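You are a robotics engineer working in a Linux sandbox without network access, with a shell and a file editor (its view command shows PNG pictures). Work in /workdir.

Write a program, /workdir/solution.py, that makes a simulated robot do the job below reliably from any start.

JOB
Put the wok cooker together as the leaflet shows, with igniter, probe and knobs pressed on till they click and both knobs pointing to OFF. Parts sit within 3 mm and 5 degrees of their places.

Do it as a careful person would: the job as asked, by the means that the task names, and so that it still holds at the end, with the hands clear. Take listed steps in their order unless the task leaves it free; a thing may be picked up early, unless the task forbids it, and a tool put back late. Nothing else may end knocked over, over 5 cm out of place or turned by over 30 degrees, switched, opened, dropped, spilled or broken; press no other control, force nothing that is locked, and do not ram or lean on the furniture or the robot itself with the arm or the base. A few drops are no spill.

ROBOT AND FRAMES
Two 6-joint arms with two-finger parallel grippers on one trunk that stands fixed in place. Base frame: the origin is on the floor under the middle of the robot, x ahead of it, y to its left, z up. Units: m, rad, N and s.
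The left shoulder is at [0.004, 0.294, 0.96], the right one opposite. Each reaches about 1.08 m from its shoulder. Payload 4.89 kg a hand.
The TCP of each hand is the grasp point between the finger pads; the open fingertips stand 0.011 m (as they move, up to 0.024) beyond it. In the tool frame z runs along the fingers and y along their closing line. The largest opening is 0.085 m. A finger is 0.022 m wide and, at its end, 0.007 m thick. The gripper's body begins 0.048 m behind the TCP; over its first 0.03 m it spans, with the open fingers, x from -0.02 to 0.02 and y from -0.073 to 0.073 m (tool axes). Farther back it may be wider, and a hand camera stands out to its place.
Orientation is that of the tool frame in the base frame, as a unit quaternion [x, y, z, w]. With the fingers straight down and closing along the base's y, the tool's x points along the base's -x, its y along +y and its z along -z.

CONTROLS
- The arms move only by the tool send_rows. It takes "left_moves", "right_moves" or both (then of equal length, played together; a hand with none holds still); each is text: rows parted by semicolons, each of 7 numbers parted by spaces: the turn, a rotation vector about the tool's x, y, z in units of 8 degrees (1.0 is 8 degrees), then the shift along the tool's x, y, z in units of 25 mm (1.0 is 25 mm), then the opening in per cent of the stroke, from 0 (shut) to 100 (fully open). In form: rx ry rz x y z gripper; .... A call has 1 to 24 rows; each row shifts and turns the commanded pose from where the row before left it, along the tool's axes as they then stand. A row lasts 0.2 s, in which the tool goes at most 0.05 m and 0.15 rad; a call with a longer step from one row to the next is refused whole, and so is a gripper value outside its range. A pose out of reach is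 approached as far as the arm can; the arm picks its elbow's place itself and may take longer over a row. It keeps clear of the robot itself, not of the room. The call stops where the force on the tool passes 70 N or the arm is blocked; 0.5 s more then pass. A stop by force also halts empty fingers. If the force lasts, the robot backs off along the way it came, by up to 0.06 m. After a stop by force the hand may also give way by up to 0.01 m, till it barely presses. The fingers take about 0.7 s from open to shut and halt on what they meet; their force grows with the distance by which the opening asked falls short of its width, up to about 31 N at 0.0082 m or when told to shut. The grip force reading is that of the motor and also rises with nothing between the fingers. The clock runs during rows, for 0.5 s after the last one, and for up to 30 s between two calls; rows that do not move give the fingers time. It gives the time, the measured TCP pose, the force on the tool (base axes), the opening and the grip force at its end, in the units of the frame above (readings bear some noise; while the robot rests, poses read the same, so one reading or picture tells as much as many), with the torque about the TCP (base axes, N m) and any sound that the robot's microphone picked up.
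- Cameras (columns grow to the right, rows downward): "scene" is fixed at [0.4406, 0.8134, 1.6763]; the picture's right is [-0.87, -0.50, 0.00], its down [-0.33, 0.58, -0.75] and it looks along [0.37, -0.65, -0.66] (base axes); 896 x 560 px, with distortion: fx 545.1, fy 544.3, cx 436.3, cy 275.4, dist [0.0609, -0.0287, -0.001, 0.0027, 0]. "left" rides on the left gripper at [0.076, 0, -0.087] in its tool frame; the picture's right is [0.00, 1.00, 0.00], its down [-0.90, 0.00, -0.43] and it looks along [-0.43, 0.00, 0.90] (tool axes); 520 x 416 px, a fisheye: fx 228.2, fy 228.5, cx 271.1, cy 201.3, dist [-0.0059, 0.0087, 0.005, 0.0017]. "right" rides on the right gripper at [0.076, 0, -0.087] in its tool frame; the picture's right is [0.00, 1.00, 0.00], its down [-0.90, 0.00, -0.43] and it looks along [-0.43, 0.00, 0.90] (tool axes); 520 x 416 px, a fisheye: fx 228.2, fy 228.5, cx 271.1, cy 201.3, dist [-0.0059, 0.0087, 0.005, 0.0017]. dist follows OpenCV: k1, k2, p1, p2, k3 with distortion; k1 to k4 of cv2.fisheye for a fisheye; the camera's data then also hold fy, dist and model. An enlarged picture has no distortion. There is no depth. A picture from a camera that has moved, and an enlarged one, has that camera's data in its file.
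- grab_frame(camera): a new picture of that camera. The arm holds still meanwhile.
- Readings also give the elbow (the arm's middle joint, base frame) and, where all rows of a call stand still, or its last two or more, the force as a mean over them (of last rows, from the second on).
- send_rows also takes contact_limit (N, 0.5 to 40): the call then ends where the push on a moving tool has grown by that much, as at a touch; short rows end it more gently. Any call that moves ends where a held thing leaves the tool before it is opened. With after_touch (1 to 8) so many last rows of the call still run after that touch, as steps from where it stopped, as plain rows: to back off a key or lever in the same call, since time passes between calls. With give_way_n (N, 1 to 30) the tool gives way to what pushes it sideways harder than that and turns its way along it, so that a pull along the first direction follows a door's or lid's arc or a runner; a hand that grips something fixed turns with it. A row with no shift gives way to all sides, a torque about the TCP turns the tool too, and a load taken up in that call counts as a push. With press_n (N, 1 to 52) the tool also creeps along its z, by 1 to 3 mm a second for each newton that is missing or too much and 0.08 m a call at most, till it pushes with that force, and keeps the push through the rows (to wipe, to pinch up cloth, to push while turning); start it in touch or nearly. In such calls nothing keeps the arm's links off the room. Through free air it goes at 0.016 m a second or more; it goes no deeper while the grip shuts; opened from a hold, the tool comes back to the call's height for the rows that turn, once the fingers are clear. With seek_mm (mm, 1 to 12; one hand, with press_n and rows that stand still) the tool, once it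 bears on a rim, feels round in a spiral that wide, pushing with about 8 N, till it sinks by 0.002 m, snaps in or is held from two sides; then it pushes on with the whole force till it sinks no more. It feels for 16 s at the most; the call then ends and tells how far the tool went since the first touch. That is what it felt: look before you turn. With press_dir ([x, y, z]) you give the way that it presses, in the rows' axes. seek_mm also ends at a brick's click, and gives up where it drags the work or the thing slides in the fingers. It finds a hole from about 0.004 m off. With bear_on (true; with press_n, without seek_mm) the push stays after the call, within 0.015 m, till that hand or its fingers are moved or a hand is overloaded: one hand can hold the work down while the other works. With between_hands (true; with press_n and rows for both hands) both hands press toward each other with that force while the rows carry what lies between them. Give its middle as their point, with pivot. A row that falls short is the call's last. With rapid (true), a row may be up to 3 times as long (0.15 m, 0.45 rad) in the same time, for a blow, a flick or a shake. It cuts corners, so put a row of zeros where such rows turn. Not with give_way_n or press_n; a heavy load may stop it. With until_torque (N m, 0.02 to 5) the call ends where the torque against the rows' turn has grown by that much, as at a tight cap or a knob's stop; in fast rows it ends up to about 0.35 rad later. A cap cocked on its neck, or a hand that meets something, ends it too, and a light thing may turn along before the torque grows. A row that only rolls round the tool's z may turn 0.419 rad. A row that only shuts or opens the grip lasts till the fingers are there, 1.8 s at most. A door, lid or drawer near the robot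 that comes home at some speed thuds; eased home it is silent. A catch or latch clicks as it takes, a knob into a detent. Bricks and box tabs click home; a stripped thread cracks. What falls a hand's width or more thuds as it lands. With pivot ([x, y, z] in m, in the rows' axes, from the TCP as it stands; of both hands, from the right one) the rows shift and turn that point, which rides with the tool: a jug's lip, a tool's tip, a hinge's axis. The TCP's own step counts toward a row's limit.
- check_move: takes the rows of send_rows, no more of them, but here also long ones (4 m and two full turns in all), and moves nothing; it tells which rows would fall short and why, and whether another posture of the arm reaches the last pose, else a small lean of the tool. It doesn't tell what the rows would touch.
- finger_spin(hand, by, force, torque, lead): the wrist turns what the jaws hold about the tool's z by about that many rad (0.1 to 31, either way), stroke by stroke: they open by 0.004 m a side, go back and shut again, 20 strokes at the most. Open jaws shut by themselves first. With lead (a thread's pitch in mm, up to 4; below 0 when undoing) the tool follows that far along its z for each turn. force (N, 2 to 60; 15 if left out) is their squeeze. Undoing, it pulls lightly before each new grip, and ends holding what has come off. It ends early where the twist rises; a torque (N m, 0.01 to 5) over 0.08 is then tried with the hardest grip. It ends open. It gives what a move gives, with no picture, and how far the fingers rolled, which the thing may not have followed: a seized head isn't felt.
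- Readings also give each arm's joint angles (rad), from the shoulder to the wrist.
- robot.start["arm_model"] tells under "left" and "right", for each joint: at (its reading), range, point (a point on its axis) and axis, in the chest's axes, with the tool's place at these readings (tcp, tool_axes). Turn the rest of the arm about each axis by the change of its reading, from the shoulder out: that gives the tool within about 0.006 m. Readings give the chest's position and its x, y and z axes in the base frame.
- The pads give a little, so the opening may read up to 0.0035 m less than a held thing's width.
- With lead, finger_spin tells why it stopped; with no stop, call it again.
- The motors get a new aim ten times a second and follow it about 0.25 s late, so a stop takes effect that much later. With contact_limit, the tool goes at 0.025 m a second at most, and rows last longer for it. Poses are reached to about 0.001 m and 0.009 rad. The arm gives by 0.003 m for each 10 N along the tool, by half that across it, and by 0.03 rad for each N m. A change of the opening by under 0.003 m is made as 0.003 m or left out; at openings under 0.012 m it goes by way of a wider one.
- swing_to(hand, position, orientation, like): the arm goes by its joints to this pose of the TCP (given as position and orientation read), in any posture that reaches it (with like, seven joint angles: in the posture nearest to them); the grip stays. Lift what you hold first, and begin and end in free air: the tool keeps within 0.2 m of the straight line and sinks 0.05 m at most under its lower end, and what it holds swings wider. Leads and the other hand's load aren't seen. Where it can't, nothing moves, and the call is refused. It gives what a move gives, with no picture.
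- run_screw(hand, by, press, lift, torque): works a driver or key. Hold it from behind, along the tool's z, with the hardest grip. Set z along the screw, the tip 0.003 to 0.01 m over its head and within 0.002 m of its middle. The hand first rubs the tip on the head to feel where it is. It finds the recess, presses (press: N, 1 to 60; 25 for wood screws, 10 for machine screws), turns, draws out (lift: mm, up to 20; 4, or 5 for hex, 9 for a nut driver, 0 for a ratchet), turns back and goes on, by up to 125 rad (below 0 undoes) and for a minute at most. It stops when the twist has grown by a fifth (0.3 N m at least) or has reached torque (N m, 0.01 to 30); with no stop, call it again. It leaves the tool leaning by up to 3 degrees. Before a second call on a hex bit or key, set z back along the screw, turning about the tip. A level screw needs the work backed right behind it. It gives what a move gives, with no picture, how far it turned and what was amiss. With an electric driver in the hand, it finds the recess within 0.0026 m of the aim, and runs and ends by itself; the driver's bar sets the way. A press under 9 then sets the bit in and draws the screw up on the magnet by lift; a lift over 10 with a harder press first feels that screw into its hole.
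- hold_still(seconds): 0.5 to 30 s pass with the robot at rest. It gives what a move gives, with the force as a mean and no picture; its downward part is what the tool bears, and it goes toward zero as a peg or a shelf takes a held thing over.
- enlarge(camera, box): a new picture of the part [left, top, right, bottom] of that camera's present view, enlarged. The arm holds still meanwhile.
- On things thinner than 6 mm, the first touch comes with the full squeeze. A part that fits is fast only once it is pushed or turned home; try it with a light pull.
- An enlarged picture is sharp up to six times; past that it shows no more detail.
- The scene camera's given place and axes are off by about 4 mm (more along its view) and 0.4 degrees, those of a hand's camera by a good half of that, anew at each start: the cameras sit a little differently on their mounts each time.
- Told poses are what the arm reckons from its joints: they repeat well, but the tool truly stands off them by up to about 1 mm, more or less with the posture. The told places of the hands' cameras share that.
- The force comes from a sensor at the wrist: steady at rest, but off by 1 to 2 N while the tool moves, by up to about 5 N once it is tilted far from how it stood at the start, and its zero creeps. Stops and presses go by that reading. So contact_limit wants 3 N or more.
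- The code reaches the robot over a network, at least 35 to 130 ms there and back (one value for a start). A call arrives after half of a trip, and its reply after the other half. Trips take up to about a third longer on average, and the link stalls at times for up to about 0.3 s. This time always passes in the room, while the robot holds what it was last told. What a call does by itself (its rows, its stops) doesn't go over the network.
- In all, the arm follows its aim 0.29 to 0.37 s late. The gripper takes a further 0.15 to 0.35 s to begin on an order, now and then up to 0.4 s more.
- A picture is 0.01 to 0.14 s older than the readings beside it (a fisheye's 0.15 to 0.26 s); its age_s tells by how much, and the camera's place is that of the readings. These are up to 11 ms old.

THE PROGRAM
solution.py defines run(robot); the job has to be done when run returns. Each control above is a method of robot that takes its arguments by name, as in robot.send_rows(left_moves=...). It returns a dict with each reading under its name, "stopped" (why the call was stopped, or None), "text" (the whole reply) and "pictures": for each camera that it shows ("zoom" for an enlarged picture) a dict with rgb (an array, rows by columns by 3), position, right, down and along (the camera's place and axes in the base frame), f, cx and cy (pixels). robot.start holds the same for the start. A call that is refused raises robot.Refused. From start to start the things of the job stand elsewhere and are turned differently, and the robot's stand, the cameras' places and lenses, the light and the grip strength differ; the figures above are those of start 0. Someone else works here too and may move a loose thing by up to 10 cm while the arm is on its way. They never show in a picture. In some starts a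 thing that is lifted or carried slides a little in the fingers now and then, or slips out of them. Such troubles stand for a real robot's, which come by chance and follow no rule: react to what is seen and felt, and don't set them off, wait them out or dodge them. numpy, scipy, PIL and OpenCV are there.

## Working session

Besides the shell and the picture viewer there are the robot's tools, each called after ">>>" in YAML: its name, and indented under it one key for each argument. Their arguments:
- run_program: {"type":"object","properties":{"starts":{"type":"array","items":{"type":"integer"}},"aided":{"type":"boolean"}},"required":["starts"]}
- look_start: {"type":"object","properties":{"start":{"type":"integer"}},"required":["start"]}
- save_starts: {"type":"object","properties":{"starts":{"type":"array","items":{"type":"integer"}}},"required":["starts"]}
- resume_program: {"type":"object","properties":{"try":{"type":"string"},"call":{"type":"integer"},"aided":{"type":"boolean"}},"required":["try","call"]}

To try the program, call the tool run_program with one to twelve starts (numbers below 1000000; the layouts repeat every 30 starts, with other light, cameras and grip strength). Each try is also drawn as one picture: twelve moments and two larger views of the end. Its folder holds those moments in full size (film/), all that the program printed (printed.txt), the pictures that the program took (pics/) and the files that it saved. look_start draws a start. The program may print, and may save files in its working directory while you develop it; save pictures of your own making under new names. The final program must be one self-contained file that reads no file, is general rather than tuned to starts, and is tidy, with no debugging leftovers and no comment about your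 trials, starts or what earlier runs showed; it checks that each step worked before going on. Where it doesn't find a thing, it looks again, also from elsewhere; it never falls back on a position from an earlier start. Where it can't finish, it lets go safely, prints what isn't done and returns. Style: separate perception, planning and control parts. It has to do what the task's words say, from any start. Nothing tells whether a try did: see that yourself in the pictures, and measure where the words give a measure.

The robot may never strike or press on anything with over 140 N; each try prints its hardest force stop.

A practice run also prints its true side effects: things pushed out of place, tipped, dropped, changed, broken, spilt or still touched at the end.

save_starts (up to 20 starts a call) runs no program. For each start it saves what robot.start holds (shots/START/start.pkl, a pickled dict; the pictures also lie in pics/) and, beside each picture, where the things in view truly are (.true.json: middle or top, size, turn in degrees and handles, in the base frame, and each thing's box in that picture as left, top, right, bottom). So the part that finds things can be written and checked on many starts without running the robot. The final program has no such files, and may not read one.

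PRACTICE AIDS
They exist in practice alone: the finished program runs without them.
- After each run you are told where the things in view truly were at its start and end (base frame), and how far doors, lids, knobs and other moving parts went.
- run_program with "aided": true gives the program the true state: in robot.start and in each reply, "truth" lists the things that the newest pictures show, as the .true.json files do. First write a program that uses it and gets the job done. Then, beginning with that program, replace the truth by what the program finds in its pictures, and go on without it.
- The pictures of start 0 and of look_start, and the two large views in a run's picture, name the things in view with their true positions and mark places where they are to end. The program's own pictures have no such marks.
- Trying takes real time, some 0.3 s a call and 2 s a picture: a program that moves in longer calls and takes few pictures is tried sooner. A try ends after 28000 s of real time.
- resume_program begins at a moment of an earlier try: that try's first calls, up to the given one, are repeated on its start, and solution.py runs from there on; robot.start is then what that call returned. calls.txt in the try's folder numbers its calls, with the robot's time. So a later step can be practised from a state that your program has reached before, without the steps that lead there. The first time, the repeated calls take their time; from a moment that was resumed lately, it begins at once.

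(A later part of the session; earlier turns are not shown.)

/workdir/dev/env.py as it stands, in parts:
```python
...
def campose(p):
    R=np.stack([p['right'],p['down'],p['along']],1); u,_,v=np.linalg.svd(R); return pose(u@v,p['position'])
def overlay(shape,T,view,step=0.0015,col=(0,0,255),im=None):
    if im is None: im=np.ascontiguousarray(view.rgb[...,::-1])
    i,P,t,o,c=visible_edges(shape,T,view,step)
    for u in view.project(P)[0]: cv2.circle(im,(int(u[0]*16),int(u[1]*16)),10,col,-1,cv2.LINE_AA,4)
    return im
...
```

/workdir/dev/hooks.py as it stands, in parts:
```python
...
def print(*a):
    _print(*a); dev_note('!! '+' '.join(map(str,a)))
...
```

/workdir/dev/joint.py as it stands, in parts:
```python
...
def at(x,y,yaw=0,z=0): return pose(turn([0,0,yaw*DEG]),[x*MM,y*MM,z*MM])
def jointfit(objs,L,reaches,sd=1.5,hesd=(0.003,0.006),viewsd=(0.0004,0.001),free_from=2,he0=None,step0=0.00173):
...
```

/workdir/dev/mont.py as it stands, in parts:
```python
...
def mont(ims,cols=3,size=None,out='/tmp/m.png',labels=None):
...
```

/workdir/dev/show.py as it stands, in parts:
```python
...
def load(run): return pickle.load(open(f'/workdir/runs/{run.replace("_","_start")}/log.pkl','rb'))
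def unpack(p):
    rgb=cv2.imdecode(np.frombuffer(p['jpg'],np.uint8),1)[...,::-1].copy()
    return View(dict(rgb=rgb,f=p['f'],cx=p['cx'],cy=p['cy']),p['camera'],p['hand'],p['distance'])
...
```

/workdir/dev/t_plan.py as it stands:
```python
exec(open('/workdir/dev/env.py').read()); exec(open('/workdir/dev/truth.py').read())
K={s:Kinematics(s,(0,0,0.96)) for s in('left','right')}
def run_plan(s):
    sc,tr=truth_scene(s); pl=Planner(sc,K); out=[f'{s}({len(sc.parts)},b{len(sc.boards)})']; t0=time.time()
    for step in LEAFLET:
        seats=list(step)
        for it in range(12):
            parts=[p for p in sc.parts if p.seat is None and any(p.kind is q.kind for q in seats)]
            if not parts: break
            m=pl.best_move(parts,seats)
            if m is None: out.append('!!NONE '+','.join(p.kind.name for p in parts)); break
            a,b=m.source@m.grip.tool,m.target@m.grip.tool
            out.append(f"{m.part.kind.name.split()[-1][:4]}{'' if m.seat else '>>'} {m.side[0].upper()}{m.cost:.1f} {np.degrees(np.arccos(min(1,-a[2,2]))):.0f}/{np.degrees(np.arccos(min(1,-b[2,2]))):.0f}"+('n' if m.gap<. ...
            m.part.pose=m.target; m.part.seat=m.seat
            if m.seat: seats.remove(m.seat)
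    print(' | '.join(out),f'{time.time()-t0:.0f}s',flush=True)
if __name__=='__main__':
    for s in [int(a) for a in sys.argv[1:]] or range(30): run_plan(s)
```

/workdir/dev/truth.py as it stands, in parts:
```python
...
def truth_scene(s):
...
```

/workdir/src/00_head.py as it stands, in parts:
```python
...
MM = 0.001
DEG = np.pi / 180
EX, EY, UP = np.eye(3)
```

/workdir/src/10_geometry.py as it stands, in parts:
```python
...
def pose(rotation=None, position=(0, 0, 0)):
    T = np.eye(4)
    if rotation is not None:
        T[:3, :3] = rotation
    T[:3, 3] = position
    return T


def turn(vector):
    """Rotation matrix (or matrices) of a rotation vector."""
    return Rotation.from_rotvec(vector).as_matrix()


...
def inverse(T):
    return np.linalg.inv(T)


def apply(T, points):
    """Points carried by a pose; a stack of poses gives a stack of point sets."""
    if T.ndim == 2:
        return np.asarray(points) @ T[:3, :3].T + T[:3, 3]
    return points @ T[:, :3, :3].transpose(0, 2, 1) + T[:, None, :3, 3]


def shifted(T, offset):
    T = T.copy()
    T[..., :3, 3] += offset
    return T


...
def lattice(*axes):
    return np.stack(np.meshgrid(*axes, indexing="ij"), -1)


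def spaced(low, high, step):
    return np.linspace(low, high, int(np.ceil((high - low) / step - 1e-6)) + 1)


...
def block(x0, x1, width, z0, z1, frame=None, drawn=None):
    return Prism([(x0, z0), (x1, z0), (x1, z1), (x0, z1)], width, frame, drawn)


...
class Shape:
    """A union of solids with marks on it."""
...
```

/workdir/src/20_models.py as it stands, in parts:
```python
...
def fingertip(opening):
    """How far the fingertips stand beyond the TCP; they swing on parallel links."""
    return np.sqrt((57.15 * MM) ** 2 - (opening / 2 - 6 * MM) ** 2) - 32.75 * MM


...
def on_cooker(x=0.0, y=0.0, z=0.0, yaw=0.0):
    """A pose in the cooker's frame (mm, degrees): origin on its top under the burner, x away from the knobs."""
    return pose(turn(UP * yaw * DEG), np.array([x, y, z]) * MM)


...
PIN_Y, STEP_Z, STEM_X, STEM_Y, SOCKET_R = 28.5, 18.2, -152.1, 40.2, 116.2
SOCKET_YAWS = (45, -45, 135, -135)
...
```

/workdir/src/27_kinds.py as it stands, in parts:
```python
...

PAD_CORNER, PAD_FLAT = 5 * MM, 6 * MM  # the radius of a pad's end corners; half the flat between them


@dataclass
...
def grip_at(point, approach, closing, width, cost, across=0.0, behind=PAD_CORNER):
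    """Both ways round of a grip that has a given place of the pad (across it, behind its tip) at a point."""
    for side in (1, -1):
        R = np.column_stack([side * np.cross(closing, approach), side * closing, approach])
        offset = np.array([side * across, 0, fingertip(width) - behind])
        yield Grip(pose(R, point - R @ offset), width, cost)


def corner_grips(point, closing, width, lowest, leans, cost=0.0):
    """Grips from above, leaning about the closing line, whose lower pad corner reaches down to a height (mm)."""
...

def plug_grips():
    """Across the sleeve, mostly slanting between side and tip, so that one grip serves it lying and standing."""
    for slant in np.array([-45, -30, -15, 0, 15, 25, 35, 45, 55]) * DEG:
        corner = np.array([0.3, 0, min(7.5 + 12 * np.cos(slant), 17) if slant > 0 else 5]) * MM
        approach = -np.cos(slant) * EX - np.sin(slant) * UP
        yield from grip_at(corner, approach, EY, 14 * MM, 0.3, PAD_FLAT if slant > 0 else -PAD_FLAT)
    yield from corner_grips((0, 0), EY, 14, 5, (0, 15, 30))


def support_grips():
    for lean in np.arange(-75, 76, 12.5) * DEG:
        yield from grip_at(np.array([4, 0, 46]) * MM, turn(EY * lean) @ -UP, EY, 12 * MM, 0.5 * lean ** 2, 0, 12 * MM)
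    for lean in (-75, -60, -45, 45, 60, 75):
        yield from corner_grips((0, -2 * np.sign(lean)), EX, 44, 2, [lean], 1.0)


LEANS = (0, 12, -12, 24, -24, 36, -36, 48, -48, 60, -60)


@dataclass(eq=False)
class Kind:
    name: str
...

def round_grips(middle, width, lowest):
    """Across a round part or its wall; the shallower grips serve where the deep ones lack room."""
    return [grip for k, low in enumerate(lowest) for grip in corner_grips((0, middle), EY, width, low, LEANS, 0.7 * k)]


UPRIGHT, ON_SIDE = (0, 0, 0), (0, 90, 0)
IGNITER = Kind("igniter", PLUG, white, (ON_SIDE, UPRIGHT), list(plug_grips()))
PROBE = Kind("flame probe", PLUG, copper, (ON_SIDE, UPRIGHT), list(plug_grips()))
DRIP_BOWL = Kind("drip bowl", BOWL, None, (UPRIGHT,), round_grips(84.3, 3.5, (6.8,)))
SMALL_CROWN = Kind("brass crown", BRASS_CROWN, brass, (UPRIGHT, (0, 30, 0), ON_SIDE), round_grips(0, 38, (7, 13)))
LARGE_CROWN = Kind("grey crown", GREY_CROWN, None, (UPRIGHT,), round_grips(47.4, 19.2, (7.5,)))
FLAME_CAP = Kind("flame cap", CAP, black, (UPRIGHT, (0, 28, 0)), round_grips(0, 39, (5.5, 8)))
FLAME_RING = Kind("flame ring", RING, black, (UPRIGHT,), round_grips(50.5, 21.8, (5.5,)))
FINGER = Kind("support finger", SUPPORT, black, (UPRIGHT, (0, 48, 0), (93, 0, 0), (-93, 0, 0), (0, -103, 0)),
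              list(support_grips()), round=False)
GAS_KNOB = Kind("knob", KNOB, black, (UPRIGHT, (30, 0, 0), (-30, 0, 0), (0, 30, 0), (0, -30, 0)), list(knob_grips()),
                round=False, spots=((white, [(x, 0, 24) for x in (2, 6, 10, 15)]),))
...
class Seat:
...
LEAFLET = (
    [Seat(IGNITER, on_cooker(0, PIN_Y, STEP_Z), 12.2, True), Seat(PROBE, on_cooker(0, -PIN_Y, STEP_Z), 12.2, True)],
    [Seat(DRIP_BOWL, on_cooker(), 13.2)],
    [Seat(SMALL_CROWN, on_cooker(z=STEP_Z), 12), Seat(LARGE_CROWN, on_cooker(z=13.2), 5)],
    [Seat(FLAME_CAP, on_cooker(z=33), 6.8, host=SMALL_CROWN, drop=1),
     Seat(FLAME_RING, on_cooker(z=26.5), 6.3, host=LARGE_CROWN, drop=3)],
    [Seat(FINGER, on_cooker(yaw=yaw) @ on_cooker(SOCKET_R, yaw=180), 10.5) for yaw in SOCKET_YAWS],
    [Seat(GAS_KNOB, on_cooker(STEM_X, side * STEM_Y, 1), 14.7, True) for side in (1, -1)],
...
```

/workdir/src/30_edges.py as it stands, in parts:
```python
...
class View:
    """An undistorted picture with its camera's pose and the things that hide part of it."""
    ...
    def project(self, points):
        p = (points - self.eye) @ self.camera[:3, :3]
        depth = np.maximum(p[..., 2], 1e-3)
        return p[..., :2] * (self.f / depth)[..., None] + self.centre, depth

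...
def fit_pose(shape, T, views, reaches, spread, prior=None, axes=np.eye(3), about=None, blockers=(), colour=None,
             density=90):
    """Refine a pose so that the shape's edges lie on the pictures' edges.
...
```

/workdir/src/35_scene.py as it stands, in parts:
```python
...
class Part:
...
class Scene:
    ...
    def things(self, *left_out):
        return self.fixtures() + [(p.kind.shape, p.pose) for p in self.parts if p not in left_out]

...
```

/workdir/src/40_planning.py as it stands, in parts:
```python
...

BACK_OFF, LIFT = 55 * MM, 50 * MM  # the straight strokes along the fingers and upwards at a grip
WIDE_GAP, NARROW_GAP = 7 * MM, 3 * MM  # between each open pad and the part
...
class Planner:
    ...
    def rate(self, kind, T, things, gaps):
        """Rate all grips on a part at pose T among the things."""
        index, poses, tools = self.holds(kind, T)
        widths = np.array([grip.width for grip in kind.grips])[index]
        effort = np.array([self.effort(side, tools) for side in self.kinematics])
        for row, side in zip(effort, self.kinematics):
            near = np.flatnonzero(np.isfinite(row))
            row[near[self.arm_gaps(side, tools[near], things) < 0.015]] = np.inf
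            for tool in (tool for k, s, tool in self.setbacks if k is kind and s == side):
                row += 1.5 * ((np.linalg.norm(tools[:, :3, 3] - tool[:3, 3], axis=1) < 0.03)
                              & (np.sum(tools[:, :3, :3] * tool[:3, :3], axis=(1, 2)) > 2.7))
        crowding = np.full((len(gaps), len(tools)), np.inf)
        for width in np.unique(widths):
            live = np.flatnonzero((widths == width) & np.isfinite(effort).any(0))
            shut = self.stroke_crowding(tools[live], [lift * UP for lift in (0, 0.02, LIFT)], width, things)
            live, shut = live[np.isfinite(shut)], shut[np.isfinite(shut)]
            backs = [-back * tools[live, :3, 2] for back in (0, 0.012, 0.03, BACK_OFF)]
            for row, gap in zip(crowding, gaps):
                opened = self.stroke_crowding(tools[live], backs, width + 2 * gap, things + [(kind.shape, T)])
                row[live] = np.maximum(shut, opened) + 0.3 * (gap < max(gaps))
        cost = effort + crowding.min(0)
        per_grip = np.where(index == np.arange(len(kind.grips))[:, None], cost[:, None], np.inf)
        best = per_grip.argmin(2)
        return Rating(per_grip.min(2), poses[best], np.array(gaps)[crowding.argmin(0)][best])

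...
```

View /tmp/m.png

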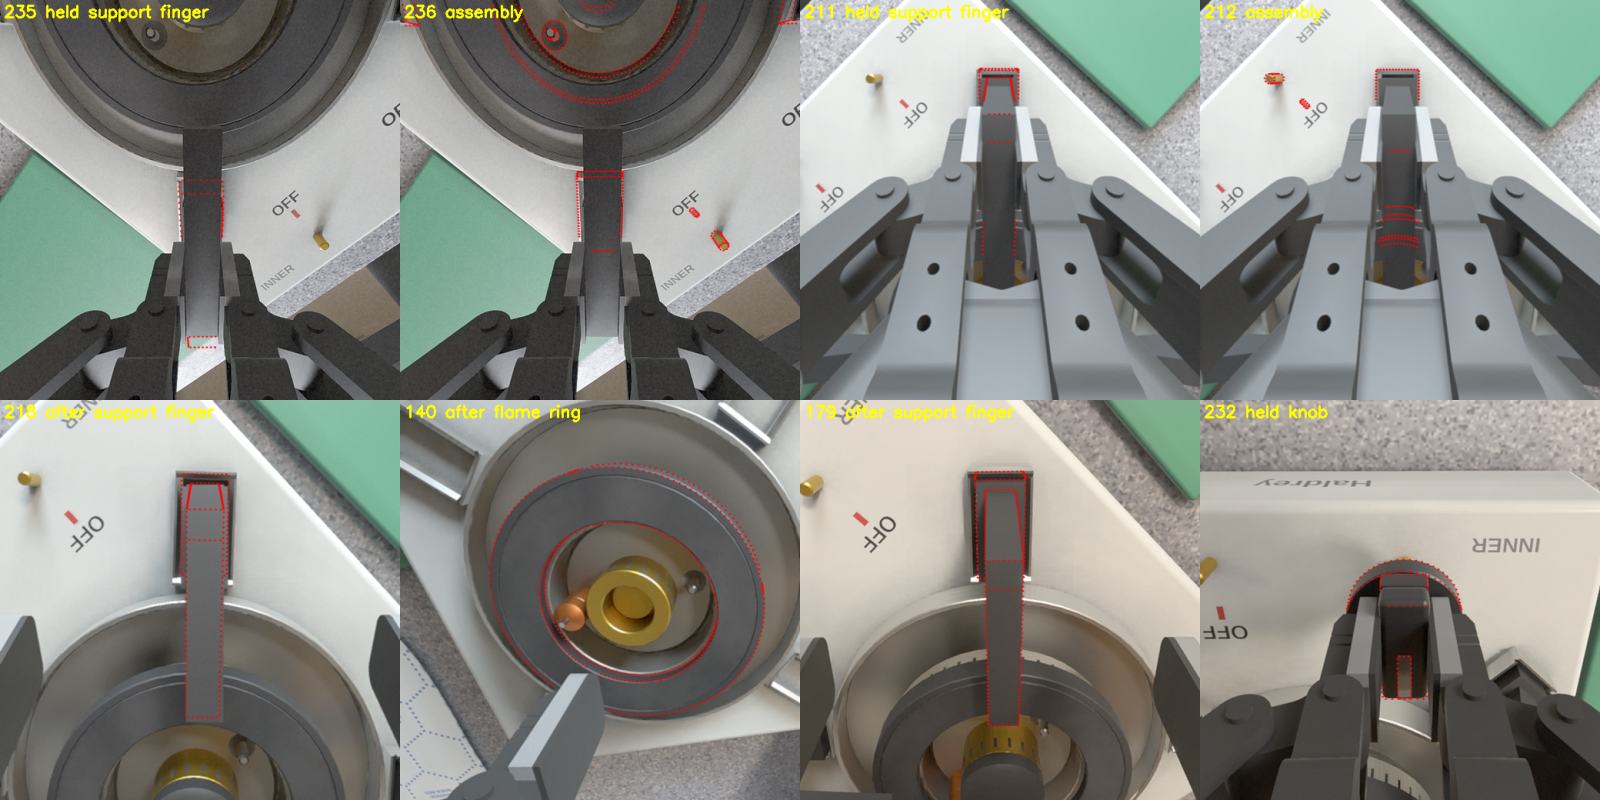

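```bash
cd /workdir; cat > dev/t_held.py <<'E'
__name__='x'; exec(open('/workdir/dev/show.py').read())
import collections
KN={k.name:k for k in (IGNITER,PROBE,DRIP_BOWL,SMALL_CROWN,LARGE_CROWN,FLAME_CAP,FLAME_RING,FINGER,GAS_KNOB)}
def entries(runs,prefix):
    for r in runs:
        for f in sorted(glob.glob(f'/workdir/runs/{r}*/log.pkl')):
            L=pickle.load(open(f,'rb')); tag=f.split('/')[-2].replace('start','')[1:]
            for i,l in enumerate(L):
                if l[0]=='fit' and l[1].startswith(prefix): yield tag,i,l,L
def truth_of(l,c):
    if not l[7]: return None
    t=min((t for t in l[7] if 'centre' in t and 'body' not in t['name'] and l[1].split()[-1] in t['name']),key=lambda t:np.linalg.norm(t['centre']-c),default=None)
    return t
E
cat > /tmp/a.py <<'E'
exec(open('/workdir/dev/t_held.py').read())
D=collections.defaultdict(list)
for tag,i,l,L in entries(['008'],'held '):
    kind=KN[l[1][5:]]; v=unpack(l[5][0]); nom=l[4]; tool,op=v.hand
    if L[i-3][0]=='fit' and L[i-3][1].startswith('held'): continue
    t=truth_of(l,apply(nom,kind.shape.middle)); c=np.array(t['centre'])
    pads=np.array([0,0,fingertip(op)-PAD_CORNER]); row=[]
    err=lambda T:(c-apply(T,kind.shape.middle))@tool[:3,:3]*1000
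    e0=err(nom); row=[np.linalg.norm(e0)]
    for col,sl,sw in((kind.colour,1.5,.12),(None,1,.03),(kind.colour,1,.03),(None,.5,.01)):
        f=fit_pose(kind.shape,nom,[v],np.array([2,1.2,.7])*MM,((sl*MM,.4*MM,sl*MM),(.02,sw,.02)),axes=tool[:3,:3],colour=col,density=140,about=apply(inverse(nom),apply(tool,pads)))
        row+=[np.linalg.norm(err(f.pose)),f.support]
    D[kind.name].append(row)
    if row[0]>2.2: print(tag,i,kind.name,e0.round(1),t['tilt'],np.round(row[1:],2))
for k,r in D.items(): r=np.array(r); print(f'{k:15s}',np.sqrt((r**2).mean(0)).round(2),r[:,2::2].min(0).round(2))
E
python3 /tmp/a.py
```

```text
08_1 46 flame probe [ 2.8  0.5 -1.1] 1 [2.13 0.48 2.28 0.68 2.3  0.48 2.5  0.68]
08_1 60 flame probe [ 5.  -0.4 -3.9] 1 [4.57 0.4  5.38 0.53 5.56 0.35 6.26 0.43]
08_1 73 flame probe [ 3.4  0.2 -1.2] 0 [2.21 0.5  2.5  0.73 2.53 0.5  2.91 0.7 ]
08_1 87 drip bowl [-2.3  0.1  2.7] 2 [0.99 0.33 0.97 0.36 0.97 0.36 2.81 0.28]
08_1 119 brass crown [ 2.2  0.1 -0.7] 1 [2.23 0.53 2.2  0.67 2.21 0.53 2.15 0.67]
08_1 180 support finger [ 2.7 -0.  -0.2] 1 [1.35 0.53 1.45 0.74 1.5  0.54 1.76 0.72]
08_2 62 flame probe [ 1.1 -0.1 -4.6] 0 [2.59 0.47 3.34 0.69 3.42 0.45 4.68 0.29]
08_2 91 flame probe [ 2.  -0.2 -3.8] 1 [2.57 0.52 3.37 0.77 3.34 0.5  4.14 0.72]
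08_2 105 flame probe [ 1.5  0.5 -2.2] 0 [2.21 0.55 2.33 0.78 2.34 0.54 2.5  0.78]
08_2 118 flame probe [ 2.7  0.8 -3. ] 0 [2.75 0.52 3.22 0.75 3.25 0.5  3.83 0.69]
08_2 358 knob [ 0.3  0.6 -2.1] 1 [2.74 0.42 2.81 0.75 2.8  0.41 2.58 0.75]
08_29 36 flame probe [ 0.1  0.9 -2.6] 0 [2.57 0.59 2.46 0.75 2.38 0.59 2.33 0.71]
08_29 127 flame cap [-3.6  0.2 -0.5] 0 [1.85 0.46 1.87 0.7  1.88 0.45 1.99 0.68]
08_29 172 support finger [-2.9  0.1 -0.2] 0 [1.85 0.35 1.83 0.73 1.84 0.35 1.85 0.72]
08_5 56 flame probe [ 2.   1.  -3.6] 0 [2.51 0.47 3.39 0.69 3.37 0.44 4.14 0.61]
08_5 84 flame probe [ 1.8  0.6 -3. ] 0 [2.02 0.47 3.31 0.69 2.95 0.43 3.54 0.66]
08_5 99 flame probe [ 3.1 -0.6 -1.6] 0 [2.64 0.49 2.89 0.72 2.91 0.49 3.25 0.7 ]
08_5 114 flame probe [ 2.8  0.8 -4.4] 0 [4.62 0.4  4.9  0.65 4.93 0.38 5.18 0.57]
08_5 157 grey crown [ 0.8  0.3 -2.1] 0 [1.86 0.7  1.87 0.7  1.87 0.7  1.93 0.7 ]
08_5 247 knob [ 2.7 -0.4 -1.3] 2 [2.43 0.56 2.41 0.78 2.42 0.55 2.44 0.77]
08_5 261 knob [ 1.9 -1.  -1.6] 0 [2.85 0.56 2.8  0.81 2.79 0.55 2.79 0.82]
08_5 274 knob [ 1.8 -0.4 -1.8] 0 [3.13 0.57 2.91 0.8  2.91 0.56 2.84 0.79]
flame probe     [3.37 2.4  0.51 2.8  0.73 2.8  0.49 3.22 0.69] [0.4  0.53 0.35 0.29]
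drip bowl       [2.18 1.25 0.45 1.18 0.46 1.18 0.46 1.75 0.43] [0.33 0.36 0.36 0.28]
grey crown      [1.71 1.37 0.67 1.38 0.67 1.38 0.67 1.4  0.67] [0.64 0.64 0.64 0.64]
brass crown     [1.69 1.64 0.59 1.62 0.74 1.63 0.59 1.58 0.74] [0.53 0.67 0.53 0.67]
flame ring      [1.61 1.24 0.51 1.23 0.69 1.23 0.51 1.19 0.69] [0.41 0.64 0.41 0.64]
flame cap       [2.23 1.3  0.51 1.31 0.73 1.31 0.51 1.36 0.72] [0.43 0.69 0.43 0.68]
support finger  [1.48 1.3  0.54 1.24 0.77 1.24 0.54 1.21 0.74] [0.24 0.66 0.24 0.59]
knob            [1.76 2.22 0.54 2.11 0.78 2.   0.53 1.91 0.77] [0.42 0.75 0.41 0.74]
```

```bash
cd /workdir; cat > /tmp/a.py <<'E'
__name__='x'
exec(open('/workdir/dev/t_plan.py').read())
np.set_printoptions(precision=1)
for s in (18,19,20,0,23,3,8):
    sc,tr=truth_scene(s); pl=Planner(sc,K); print(s,sc.cooker[:2,3].round(3).tolist(),end=' ')
    loose=list(sc.parts); out=[]
    for step in LEAFLET:
        for seat in step:
            r=pl.rate(seat.kind,shifted(sc.cooker@seat.place,seat.drop*MM*UP),sc.things(),[NARROW_GAP]); c=(r.cost+[g.cost for g in seat.kind.grips]).min(1)
            out.append(f"{seat.kind.name.split()[-1][:4]} {c[0]:.1f}/{c[1]:.1f}")
        for seat in step: sc.parts.append(Part(seat.kind,sc.cooker@seat.place,seat))
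    print(' '.join(out))
    print('    pick',' '.join(f"{p.kind.name.split()[-1][:4]} {pl.rate(p.kind,p.pose,sc.things(p),[WIDE_GAP,NARROW_GAP]).cost.min():.1f}" for p in loose))
E
python3 /tmp/a.py
```

```text
18 [0.882, 0.035] igni 0.1/0.6 prob 0.5/0.4 bowl 0.4/0.6 crow 0.2/0.3 crow 0.6/inf cap 0.9/0.9 ring 0.4/inf fing inf/1.2 fing 1.1/inf fing 0.0/inf fing 0.6/0.0 knob 0.3/0.3 knob 0.3/0.3
    pick bowl 0.1 crow 0.0 crow 0.0 ring 0.0 cap 0.0 fing 0.1 fing 0.0 fing 0.0 fing 0.5 igni 0.1 prob 0.0 knob 0.0 knob 0.0
19 [0.932, 0.085] igni 0.5/1.3 prob 0.5/0.5 bowl 0.5/inf crow 0.7/1.5 crow inf/inf cap 0.9/1.9 ring inf/inf fing inf/inf fing 1.2/inf fing 0.0/inf fing 0.6/0.1 knob 0.3/0.4 knob 0.3/0.3
    pick bowl 0.1 crow 0.0 crow 0.0 ring 0.0 cap 0.0 fing 0.1 fing 0.1 fing 0.0 fing 0.0 igni 0.1 prob 0.0 knob 0.0 knob 0.0
20 [0.932, 0.085] igni 0.5/1.3 prob 0.5/0.5 bowl 0.5/inf crow 0.7/1.5 crow inf/inf cap 0.9/1.9 ring inf/inf fing inf/inf fing 1.2/inf fing 0.0/inf fing 0.6/0.1 knob 0.3/0.4 knob 0.3/0.3
    pick bowl 0.1 crow 0.0 crow 0.0 ring 0.0 cap 0.0 fing 0.0 fing 0.1 fing 0.1 fing 0.1 igni 0.0 prob 0.1 knob 0.0 knob 0.0
0 [0.862, 0.038] igni 0.1/0.5 prob 0.4/0.1 bowl 0.3/0.4 crow 0.1/0.2 crow 0.2/0.7 cap 0.5/0.9 ring 0.2/0.4 fing 1.1/1.1 fing 0.4/inf fing 0.0/inf fing 0.2/0.0 knob 0.3/0.3 knob 0.3/0.3
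    pick bowl 0.1 crow 0.0 crow 0.0 ring 0.0 cap 0.0 fing 0.0 fing 0.1 fing 0.0 fing 0.1 igni 0.0 prob 0.0 knob 0.0 knob 0.0
23 [0.846, 0.083] igni 0.1/0.6 prob 0.1/0.1 bowl 0.3/0.5 crow 0.1/0.2 crow 0.1/inf cap 0.5/0.9 ring 0.1/inf fing 0.3/1.1 fing 0.3/inf fing 0.0/inf fing 0.1/0.0 knob 0.3/0.3 knob 0.3/0.3
    pick bowl 0.1 crow 0.0 crow 0.0 ring 0.0 cap 0.0 fing 0.1 fing 0.1 fing 0.1 fing 0.1 igni 0.0 prob 0.0 knob 0.0 knob 0.0
3 [0.832, 0.035] igni 0.1/0.5 prob 0.1/0.1 bowl 0.3/0.4 crow 0.1/0.1 crow 0.1/0.6 cap 0.5/0.5 ring 0.1/0.4 fing 0.5/0.5 fing 0.4/1.2 fing 0.0/1.1 fing 0.1/0.0 knob 0.3/0.3 knob 0.3/0.3
    pick bowl 0.1 crow 0.0 crow 0.0 ring 0.0 cap 0.0 fing 0.0 fing 0.1 fing 0.1 fing 0.1 igni 0.1 prob 0.0 knob 0.0 knob 0.0
8 [0.914, 0.233] igni 0.1/inf prob 0.2/0.7 bowl 0.3/inf crow 0.1/inf crow 0.1/inf cap 0.5/3.4 ring 0.1/inf fing 0.5/inf fing 0.5/inf fing 0.0/inf fing 0.0/0.3 knob 0.3/1.6 knob 0.3/0.8
    pick bowl 0.1 crow 0.0 crow 0.0 ring 0.0 cap 0.0 fing 0.0 fing 0.0 fing 0.1 fing 0.1 igni 0.1 prob 0.2 knob 0.0 knob 0.0
```

```bash
cd /workdir; python3 - <<'E'
p='/workdir/src/27_kinds.py'; s=open(p).read()
s=s.replace('''def plug_grips():''','''def wall_grips(inner, outer, top, lowest):
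    """Grips on a ring's wall (mm), with the share of the pads that lies below its top centred on it."""
    a = np.linspace(0, np.pi, 30)
    outline = np.column_stack([PAD_CORNER * np.cos(a) + PAD_FLAT * np.sign(np.cos(a)), PAD_CORNER * np.sin(a)])
    outline = np.vstack([outline, lattice([-0.011, 0.011], spaced(-0.03, 0, 0.5 * MM)).reshape(-1, 2)])
    for lean in np.array(LEANS[:7]) * DEG:
        approach = turn(EY * lean) @ -UP
        pad = outline @ [np.cross(EY, approach), approach]
        height = lowest * MM - pad[:, 2].min()
        engaged = pad[pad[:, 2] + height < top * MM, 0]
        face = np.sqrt((inner * MM) ** 2 - (np.ptp(engaged) / 2) ** 2)
        point = np.array([-(engaged.min() + engaged.max()) / 2, (face + outer * MM) / 2, height])
        yield from grip_at(point, approach, EY, outer * MM - face, 0.7 * lean ** 2)


def plug_grips():''')
s=s.replace("round_grips(84.3, 3.5, (6.8,))","list(wall_grips(82.9, 86, 15.7, 6.8))")
s=s.replace("round_grips(47.4, 19.2, (7.5,))","list(wall_grips(38.2, 57, 19.6, 8))")
s=s.replace("round_grips(50.5, 21.8, (5.5,))","list(wall_grips(40, 61.4, 11.6, 5.5))")
a=s.index('def round_grips'); b=s.index('UPRIGHT, ON_SIDE')
s=s[:a]+'''def across_grips(width, lowest):
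    """Across a round part; the shallower grips serve where the deep ones lack room."""
    return [grip for k, low in enumerate(lowest) for grip in corner_grips((0, 0), EY, width, low, LEANS, 0.7 * k)]


'''+s[b:]
s=s.replace("round_grips(0, ","across_grips(")
s=s.replace("LEANS = (0, 12, -12, 24, -24, 36, -36, 48, -48, 60, -60)\n\n\n","").replace("the flat between them\n","the flat between them\nLEANS = (0, 12, -12, 24, -24, 36, -36, 48, -48, 60, -60)\n")
a=s.index('def support_grips'); b=s.index('@dataclass(eq=False)\nclass Kind')
s=s[:a]+'''def support_grips():
    """On the blade, above the foot or along the arm; for one that lies on its side, across the foot."""
    for lean in np.arange(-75, 76, 12.5) * DEG:
        yield from grip_at(np.array([4, 0, 46]) * MM, turn(EY * lean) @ -UP, EY, 12 * MM, 0.5 * lean ** 2, 0, 12 * MM)
    for lean in np.array([25, 37.5, 50, 62.5]) * DEG:
        yield from grip_at(np.array([32, 0, 53]) * MM, turn(EY * lean) @ -UP, EY, 12 * MM, 1 + 0.5 * lean ** 2, 0, 7 * MM)
    for lean in (-75, -60, -45, 45, 60, 75):
        yield from corner_grips((0, -2 * np.sign(lean)), EX, 44, 2, [lean], 1.0)


'''+s[b:]
s=s.replace("yield from grip_at(corner, approach, EY, 14 * MM, 0.3, PAD_FLAT if slant > 0 else -PAD_FLAT)","yield from grip_at(corner, approach, EY, 14 * MM, 0.3, PAD_FLAT if slant > 0 else -PAD_FLAT)")
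s=s.replace("Seat(DRIP_BOWL, on_cooker(), 13.2)","Seat(DRIP_BOWL, on_cooker(z=1), 12.2)").replace("on_cooker(z=26.5), 6.3","on_cooker(z=26.8), 6").replace("on_cooker(SOCKET_R, yaw=180), 10.5)","on_cooker(SOCKET_R, 0, 1.2, 180), 9.3)")
open(p,'w').write(s)
p='/workdir/src/40_planning.py'; s=open(p).read()
s=s.replace("BACK_OFF, LIFT = 55 * MM, 50 * MM","BACK_OFF, LIFT = 48 * MM, 32 * MM").replace("(0, 0.02, LIFT)","(0, 0.014, LIFT)")
open(p,'w').write(s)
E
sed -i 's/(18,19,20,0,23,3,8)/(18,19,23)/; s/^    print(.    pick.*//' /tmp/a.py; python3 /tmp/a.py
cat > /tmp/b.py <<'E'
exec(open('/workdir/dev/t_held.py').read())
L=load('008_29'); ims=[]
for i in (40,):
    v=unpack(L[i][5][0])
L=pickle.load(open('/workdir/runs/005_start0/log.pkl','rb')); print([(i,l['name']) for i,l in enumerate(L)])
E
python3 /tmp/b.py; sed -n 1,200p dev/joint.py | head -50
```

```text
18 [0.882, 0.035] igni 0.1/0.6 prob 0.5/0.2 bowl 0.1/0.2 crow 0.2/0.3 crow 0.1/0.2 cap 0.6/0.9 ring 0.1/0.2 fing 1.3/1.2 fing 0.6/inf fing 0.0/inf fing 0.4/0.0 knob 0.3/0.3 knob 0.3/0.3
19 [0.932, 0.085] igni 0.4/1.3 prob 0.5/0.5 bowl 0.2/0.5 crow 0.4/1.5 crow 0.2/0.5 cap 0.9/1.9 ring 0.2/0.5 fing 2.9/inf fing 1.2/inf fing 0.0/inf fing 0.6/0.1 knob 0.3/0.4 knob 0.3/0.3
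23 [0.846, 0.083] igni 0.1/0.6 prob 0.1/0.1 bowl 0.1/0.2 crow 0.1/0.2 crow 0.0/0.2 cap 0.5/0.9 ring 0.0/0.2 fing 0.3/1.1 fing 0.3/inf fing 0.0/inf fing 0.1/0.0 knob 0.3/0.3 knob 0.3/0.3
[(0, 'burner'), (1, 'bodyall'), (2, 'burner'), (3, 'bodyall'), (4, 'burner'), (5, 'bodyall'), (6, 'stem'), (7, 'socket'), (8, 'stem'), (9, 'socket'), (10, 'stem'), (11, 'socket'), (12, 'stem'), (13, 'brass'), (14, 'brass'), (15, 'brass'), (16, 'probe'), (17, 'probe'), (18, 'probe'), (19, 'ign'), (20, 'ign'), (21, 'crown'), (22, 'crown'), (23, 'bowl'), (24, 'bowl'), (25, 'knob'), (26, 'knob'), (27, 'knob'), (28, 'knob'), (29, 'ring'), (30, 'ring'), (31, 'ring'), (32, 'cap'), (33, 'cap'), (34, 'cap'), (35, 'sup'), (36, 'sup'), (37, 'sup'), (38, 'sup'), (39, 'sup2'), (40, 'sup2'), (41, 'sup2'), (42, 'sup2')]
"""joint fit of dims + poses + shared hand-eye"""
exec(open('/workdir/dev/dims.py').read())
def at(x,y,yaw=0,z=0): return pose(turn([0,0,yaw*DEG]),[x*MM,y*MM,z*MM])
def jointfit(objs,L,reaches,sd=1.5,hesd=(0.003,0.006),viewsd=(0.0004,0.001),free_from=2,he0=None,step0=0.00173):
    # objs: dict(fn,par,fixed,T,idx,psd)
    idxs=sorted({i for o in objs for i in o['idx']})
    off=12; 
    for o in objs: o['names']=[k for k in o['par'] if k not in o['fixed']]; o['p0']=np.array([o['par'][k] for k in o['names']],float); o['off']=off; off+=6+len(o['names']); o['T0']=o['T'].copy()
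    voff={i:off+6*k for k,i in enumerate(idxs)}; N=off+6*len(idxs)
    he=np.zeros(12) if he0 is None else he0.copy(); ve={i:np.zeros(6) for i in idxs}
    views={i:View(L[i]['pic'],campose(L[i]['pic'])) for i in idxs}
    def setcams():
        for i,v in views.items():
            h=he[:6] if L[i]['side']=='left' else he[6:]; h=h+ve[i]
            v.camera=campose(L[i]['pic'])@pose(turn(h[3:]),h[:3])
    for it,reach in enumerate(reaches):
        setcams(); rows=[]; sds=np.zeros(N); pri=np.zeros(N)
        sds[:12]=np.tile(np.repeat(hesd,3),2); pri[:12]=-he
        for i in idxs: sds[voff[i]:voff[i]+6]=np.repeat(viewsd,3); pri[voff[i]:voff[i]+6]=-ve[i]
        for o in objs:
            par=o['par']; T=o['T']; a=o['off']; n=len(o['names']); step=o.get('step',step0)
            shape=o['fn'](**par); sh2=[o['fn'](**{**par,k:par[k]+1e-4}) for k in o['names']]
            sds[a:a+6]=o['psd']; sds[a+6:a+6+n]=o.get('sd',sd) if it>=free_from else 0.01
            pri[a:a+3]=o['T0'][:3,3]-T[:3,3]; pri[a+3:a+6]=turn_vector(o['T0'][:3,:3]@T[:3,:3].T); pri[a+6:a+6+n]=o['p0']-[par[k] for k in o['names']]
            for i in o['idx']:
                v=views[i]; tr=trace_edges(shape,T,v,step,reach)
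                if tr is None: continue
                J=np.zeros((len(tr.index),N)); J[:,a:a+3]=tr.gain; J[:,a+3:a+6]=np.cross(tr.points-T[:3,3],tr.gain)
                eye=apply(inverse(T),v.eye); P0=shape.edges(eye,step)[0]
                for j,s in enumerate(sh2):
                    P=s.edges(eye,step)[0]
                    if P.shape==P0.shape: J[:,a+6+j]=np.sum(((P-P0)[tr.index]@T[:3,:3].T)*tr.gain,1)/1e-4
                C=np.hstack([-tr.gain@v.camera[:3,:3],-np.cross(tr.points-v.eye,tr.gain)@v.camera[:3,:3]])
                h=0 if L[i]['side']=='left' else 6
                J[:,h:h+6]=C; J[:,voff[i]:voff[i]+6]=C
                rows.append((J,tr.offsets,tr.strengths,tr.scale))
        J,of,s,sc=(np.concatenate(c) for c in zip(*rows))
        d=solve_traces(J,of,s,[np.maximum(reach*sc*a,0.6) for a in (.6,.6,.45,.35,.25,.2,.15,.15)],np.diag(sds**-2.),pri)
        he+=d[:12]
        for i in idxs: ve[i]+=d[voff[i]:voff[i]+6]
        for o in objs:
            a=o['off']; o['T']=shifted(turned_about(o['T'],turn(d[a+3:a+6]),o['T'][:3,3].copy()),d[a:a+3])
            for j,k in enumerate(o['names']): o['par'][k]+=d[a+6+j]
    setcams()
    return he,ve,views
def body(xb,xf,w,R1,h1,R2,h2,rb,hb,py,rp,hp,rpad,sr,sl,sw,sh,kx,ky,rk,hk,m0,m1,mw,c1,c2,cb):
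    S=[block(xf,xb,w,-45,0,drawn=[2,3]),
       Lathe([(0,0),(R1,0),(R1,h1-c1),(R1-c1,h1),(R2,h1),(R2,h2-c2),(R2-c2,h2),(rb,h2),(rb,hb-cb),(rb-cb,hb),(0,hb)])]
    M=[]
    for s in (-1,1):
```

```bash
cd /workdir; cat > /tmp/b.py <<'E'
__name__='x'; exec(open('/workdir/dev/joint.py').read())
L=pickle.load(open('/workdir/runs/005_start0/log.pkl','rb'))
def sock(l,w,h,t,fl):
    S=[block(-l,l,t,0,h,at(0,s*(w-t)/2)) for s in(-1,1)]+[block(s*(l-t/2)-t/2,s*(l-t/2)+t/2,w-2*t,0,h) for s in(-1,1)]
    return Shape(S+[block(-l+t,l-t,w-2*t,0,fl)])
ck=pose(None,[0.8618,0.038,0.9605])
best=[]
for yaw in SOCKET_YAWS:
    T=ck@on_cooker(yaw=yaw)@on_cooker(SOCKET_R); v=View(L[7]['pic'],campose(L[7]['pic'])); best.append((np.linalg.norm(v.project(T[:3,3])[0]-260),yaw,T))
T=min(best,key=lambda b:b[0])[2]
objs=[dict(fn=sock,par=dict(l=25.6,w=27.1,h=10.5,t=2.6,fl=1.2),fixed=['fl'],T=T,idx=[7,9,11],psd=[.004,.004,.001,.003,.003,.02],sd=.7)]
he,ve,V=jointfit(objs,L,[.005,.003,.002,.001,.001,.0007,.0005]); o=objs[0]; print({k:round(v,2) for k,v in o['par'].items()})
ims=[overlay(sock(**o['par']),o['T'],V[i],.003,im=gam(V[i].rgb[...,::-1]).copy()) for i in (7,9)]
ims+=[gam(L[i]['pic']['rgb'][...,::-1]) for i in (17,19)]
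mont(ims,4,420)
E
python3 /tmp/b.py
```

```text
Traceback (most recent call last):
  File "/tmp/b.py", line 8, in <module>
    for yaw in SOCKET_YAWS:
               ^^^^^^^^^^^
NameError: name 'SOCKET_YAWS' is not defined
```

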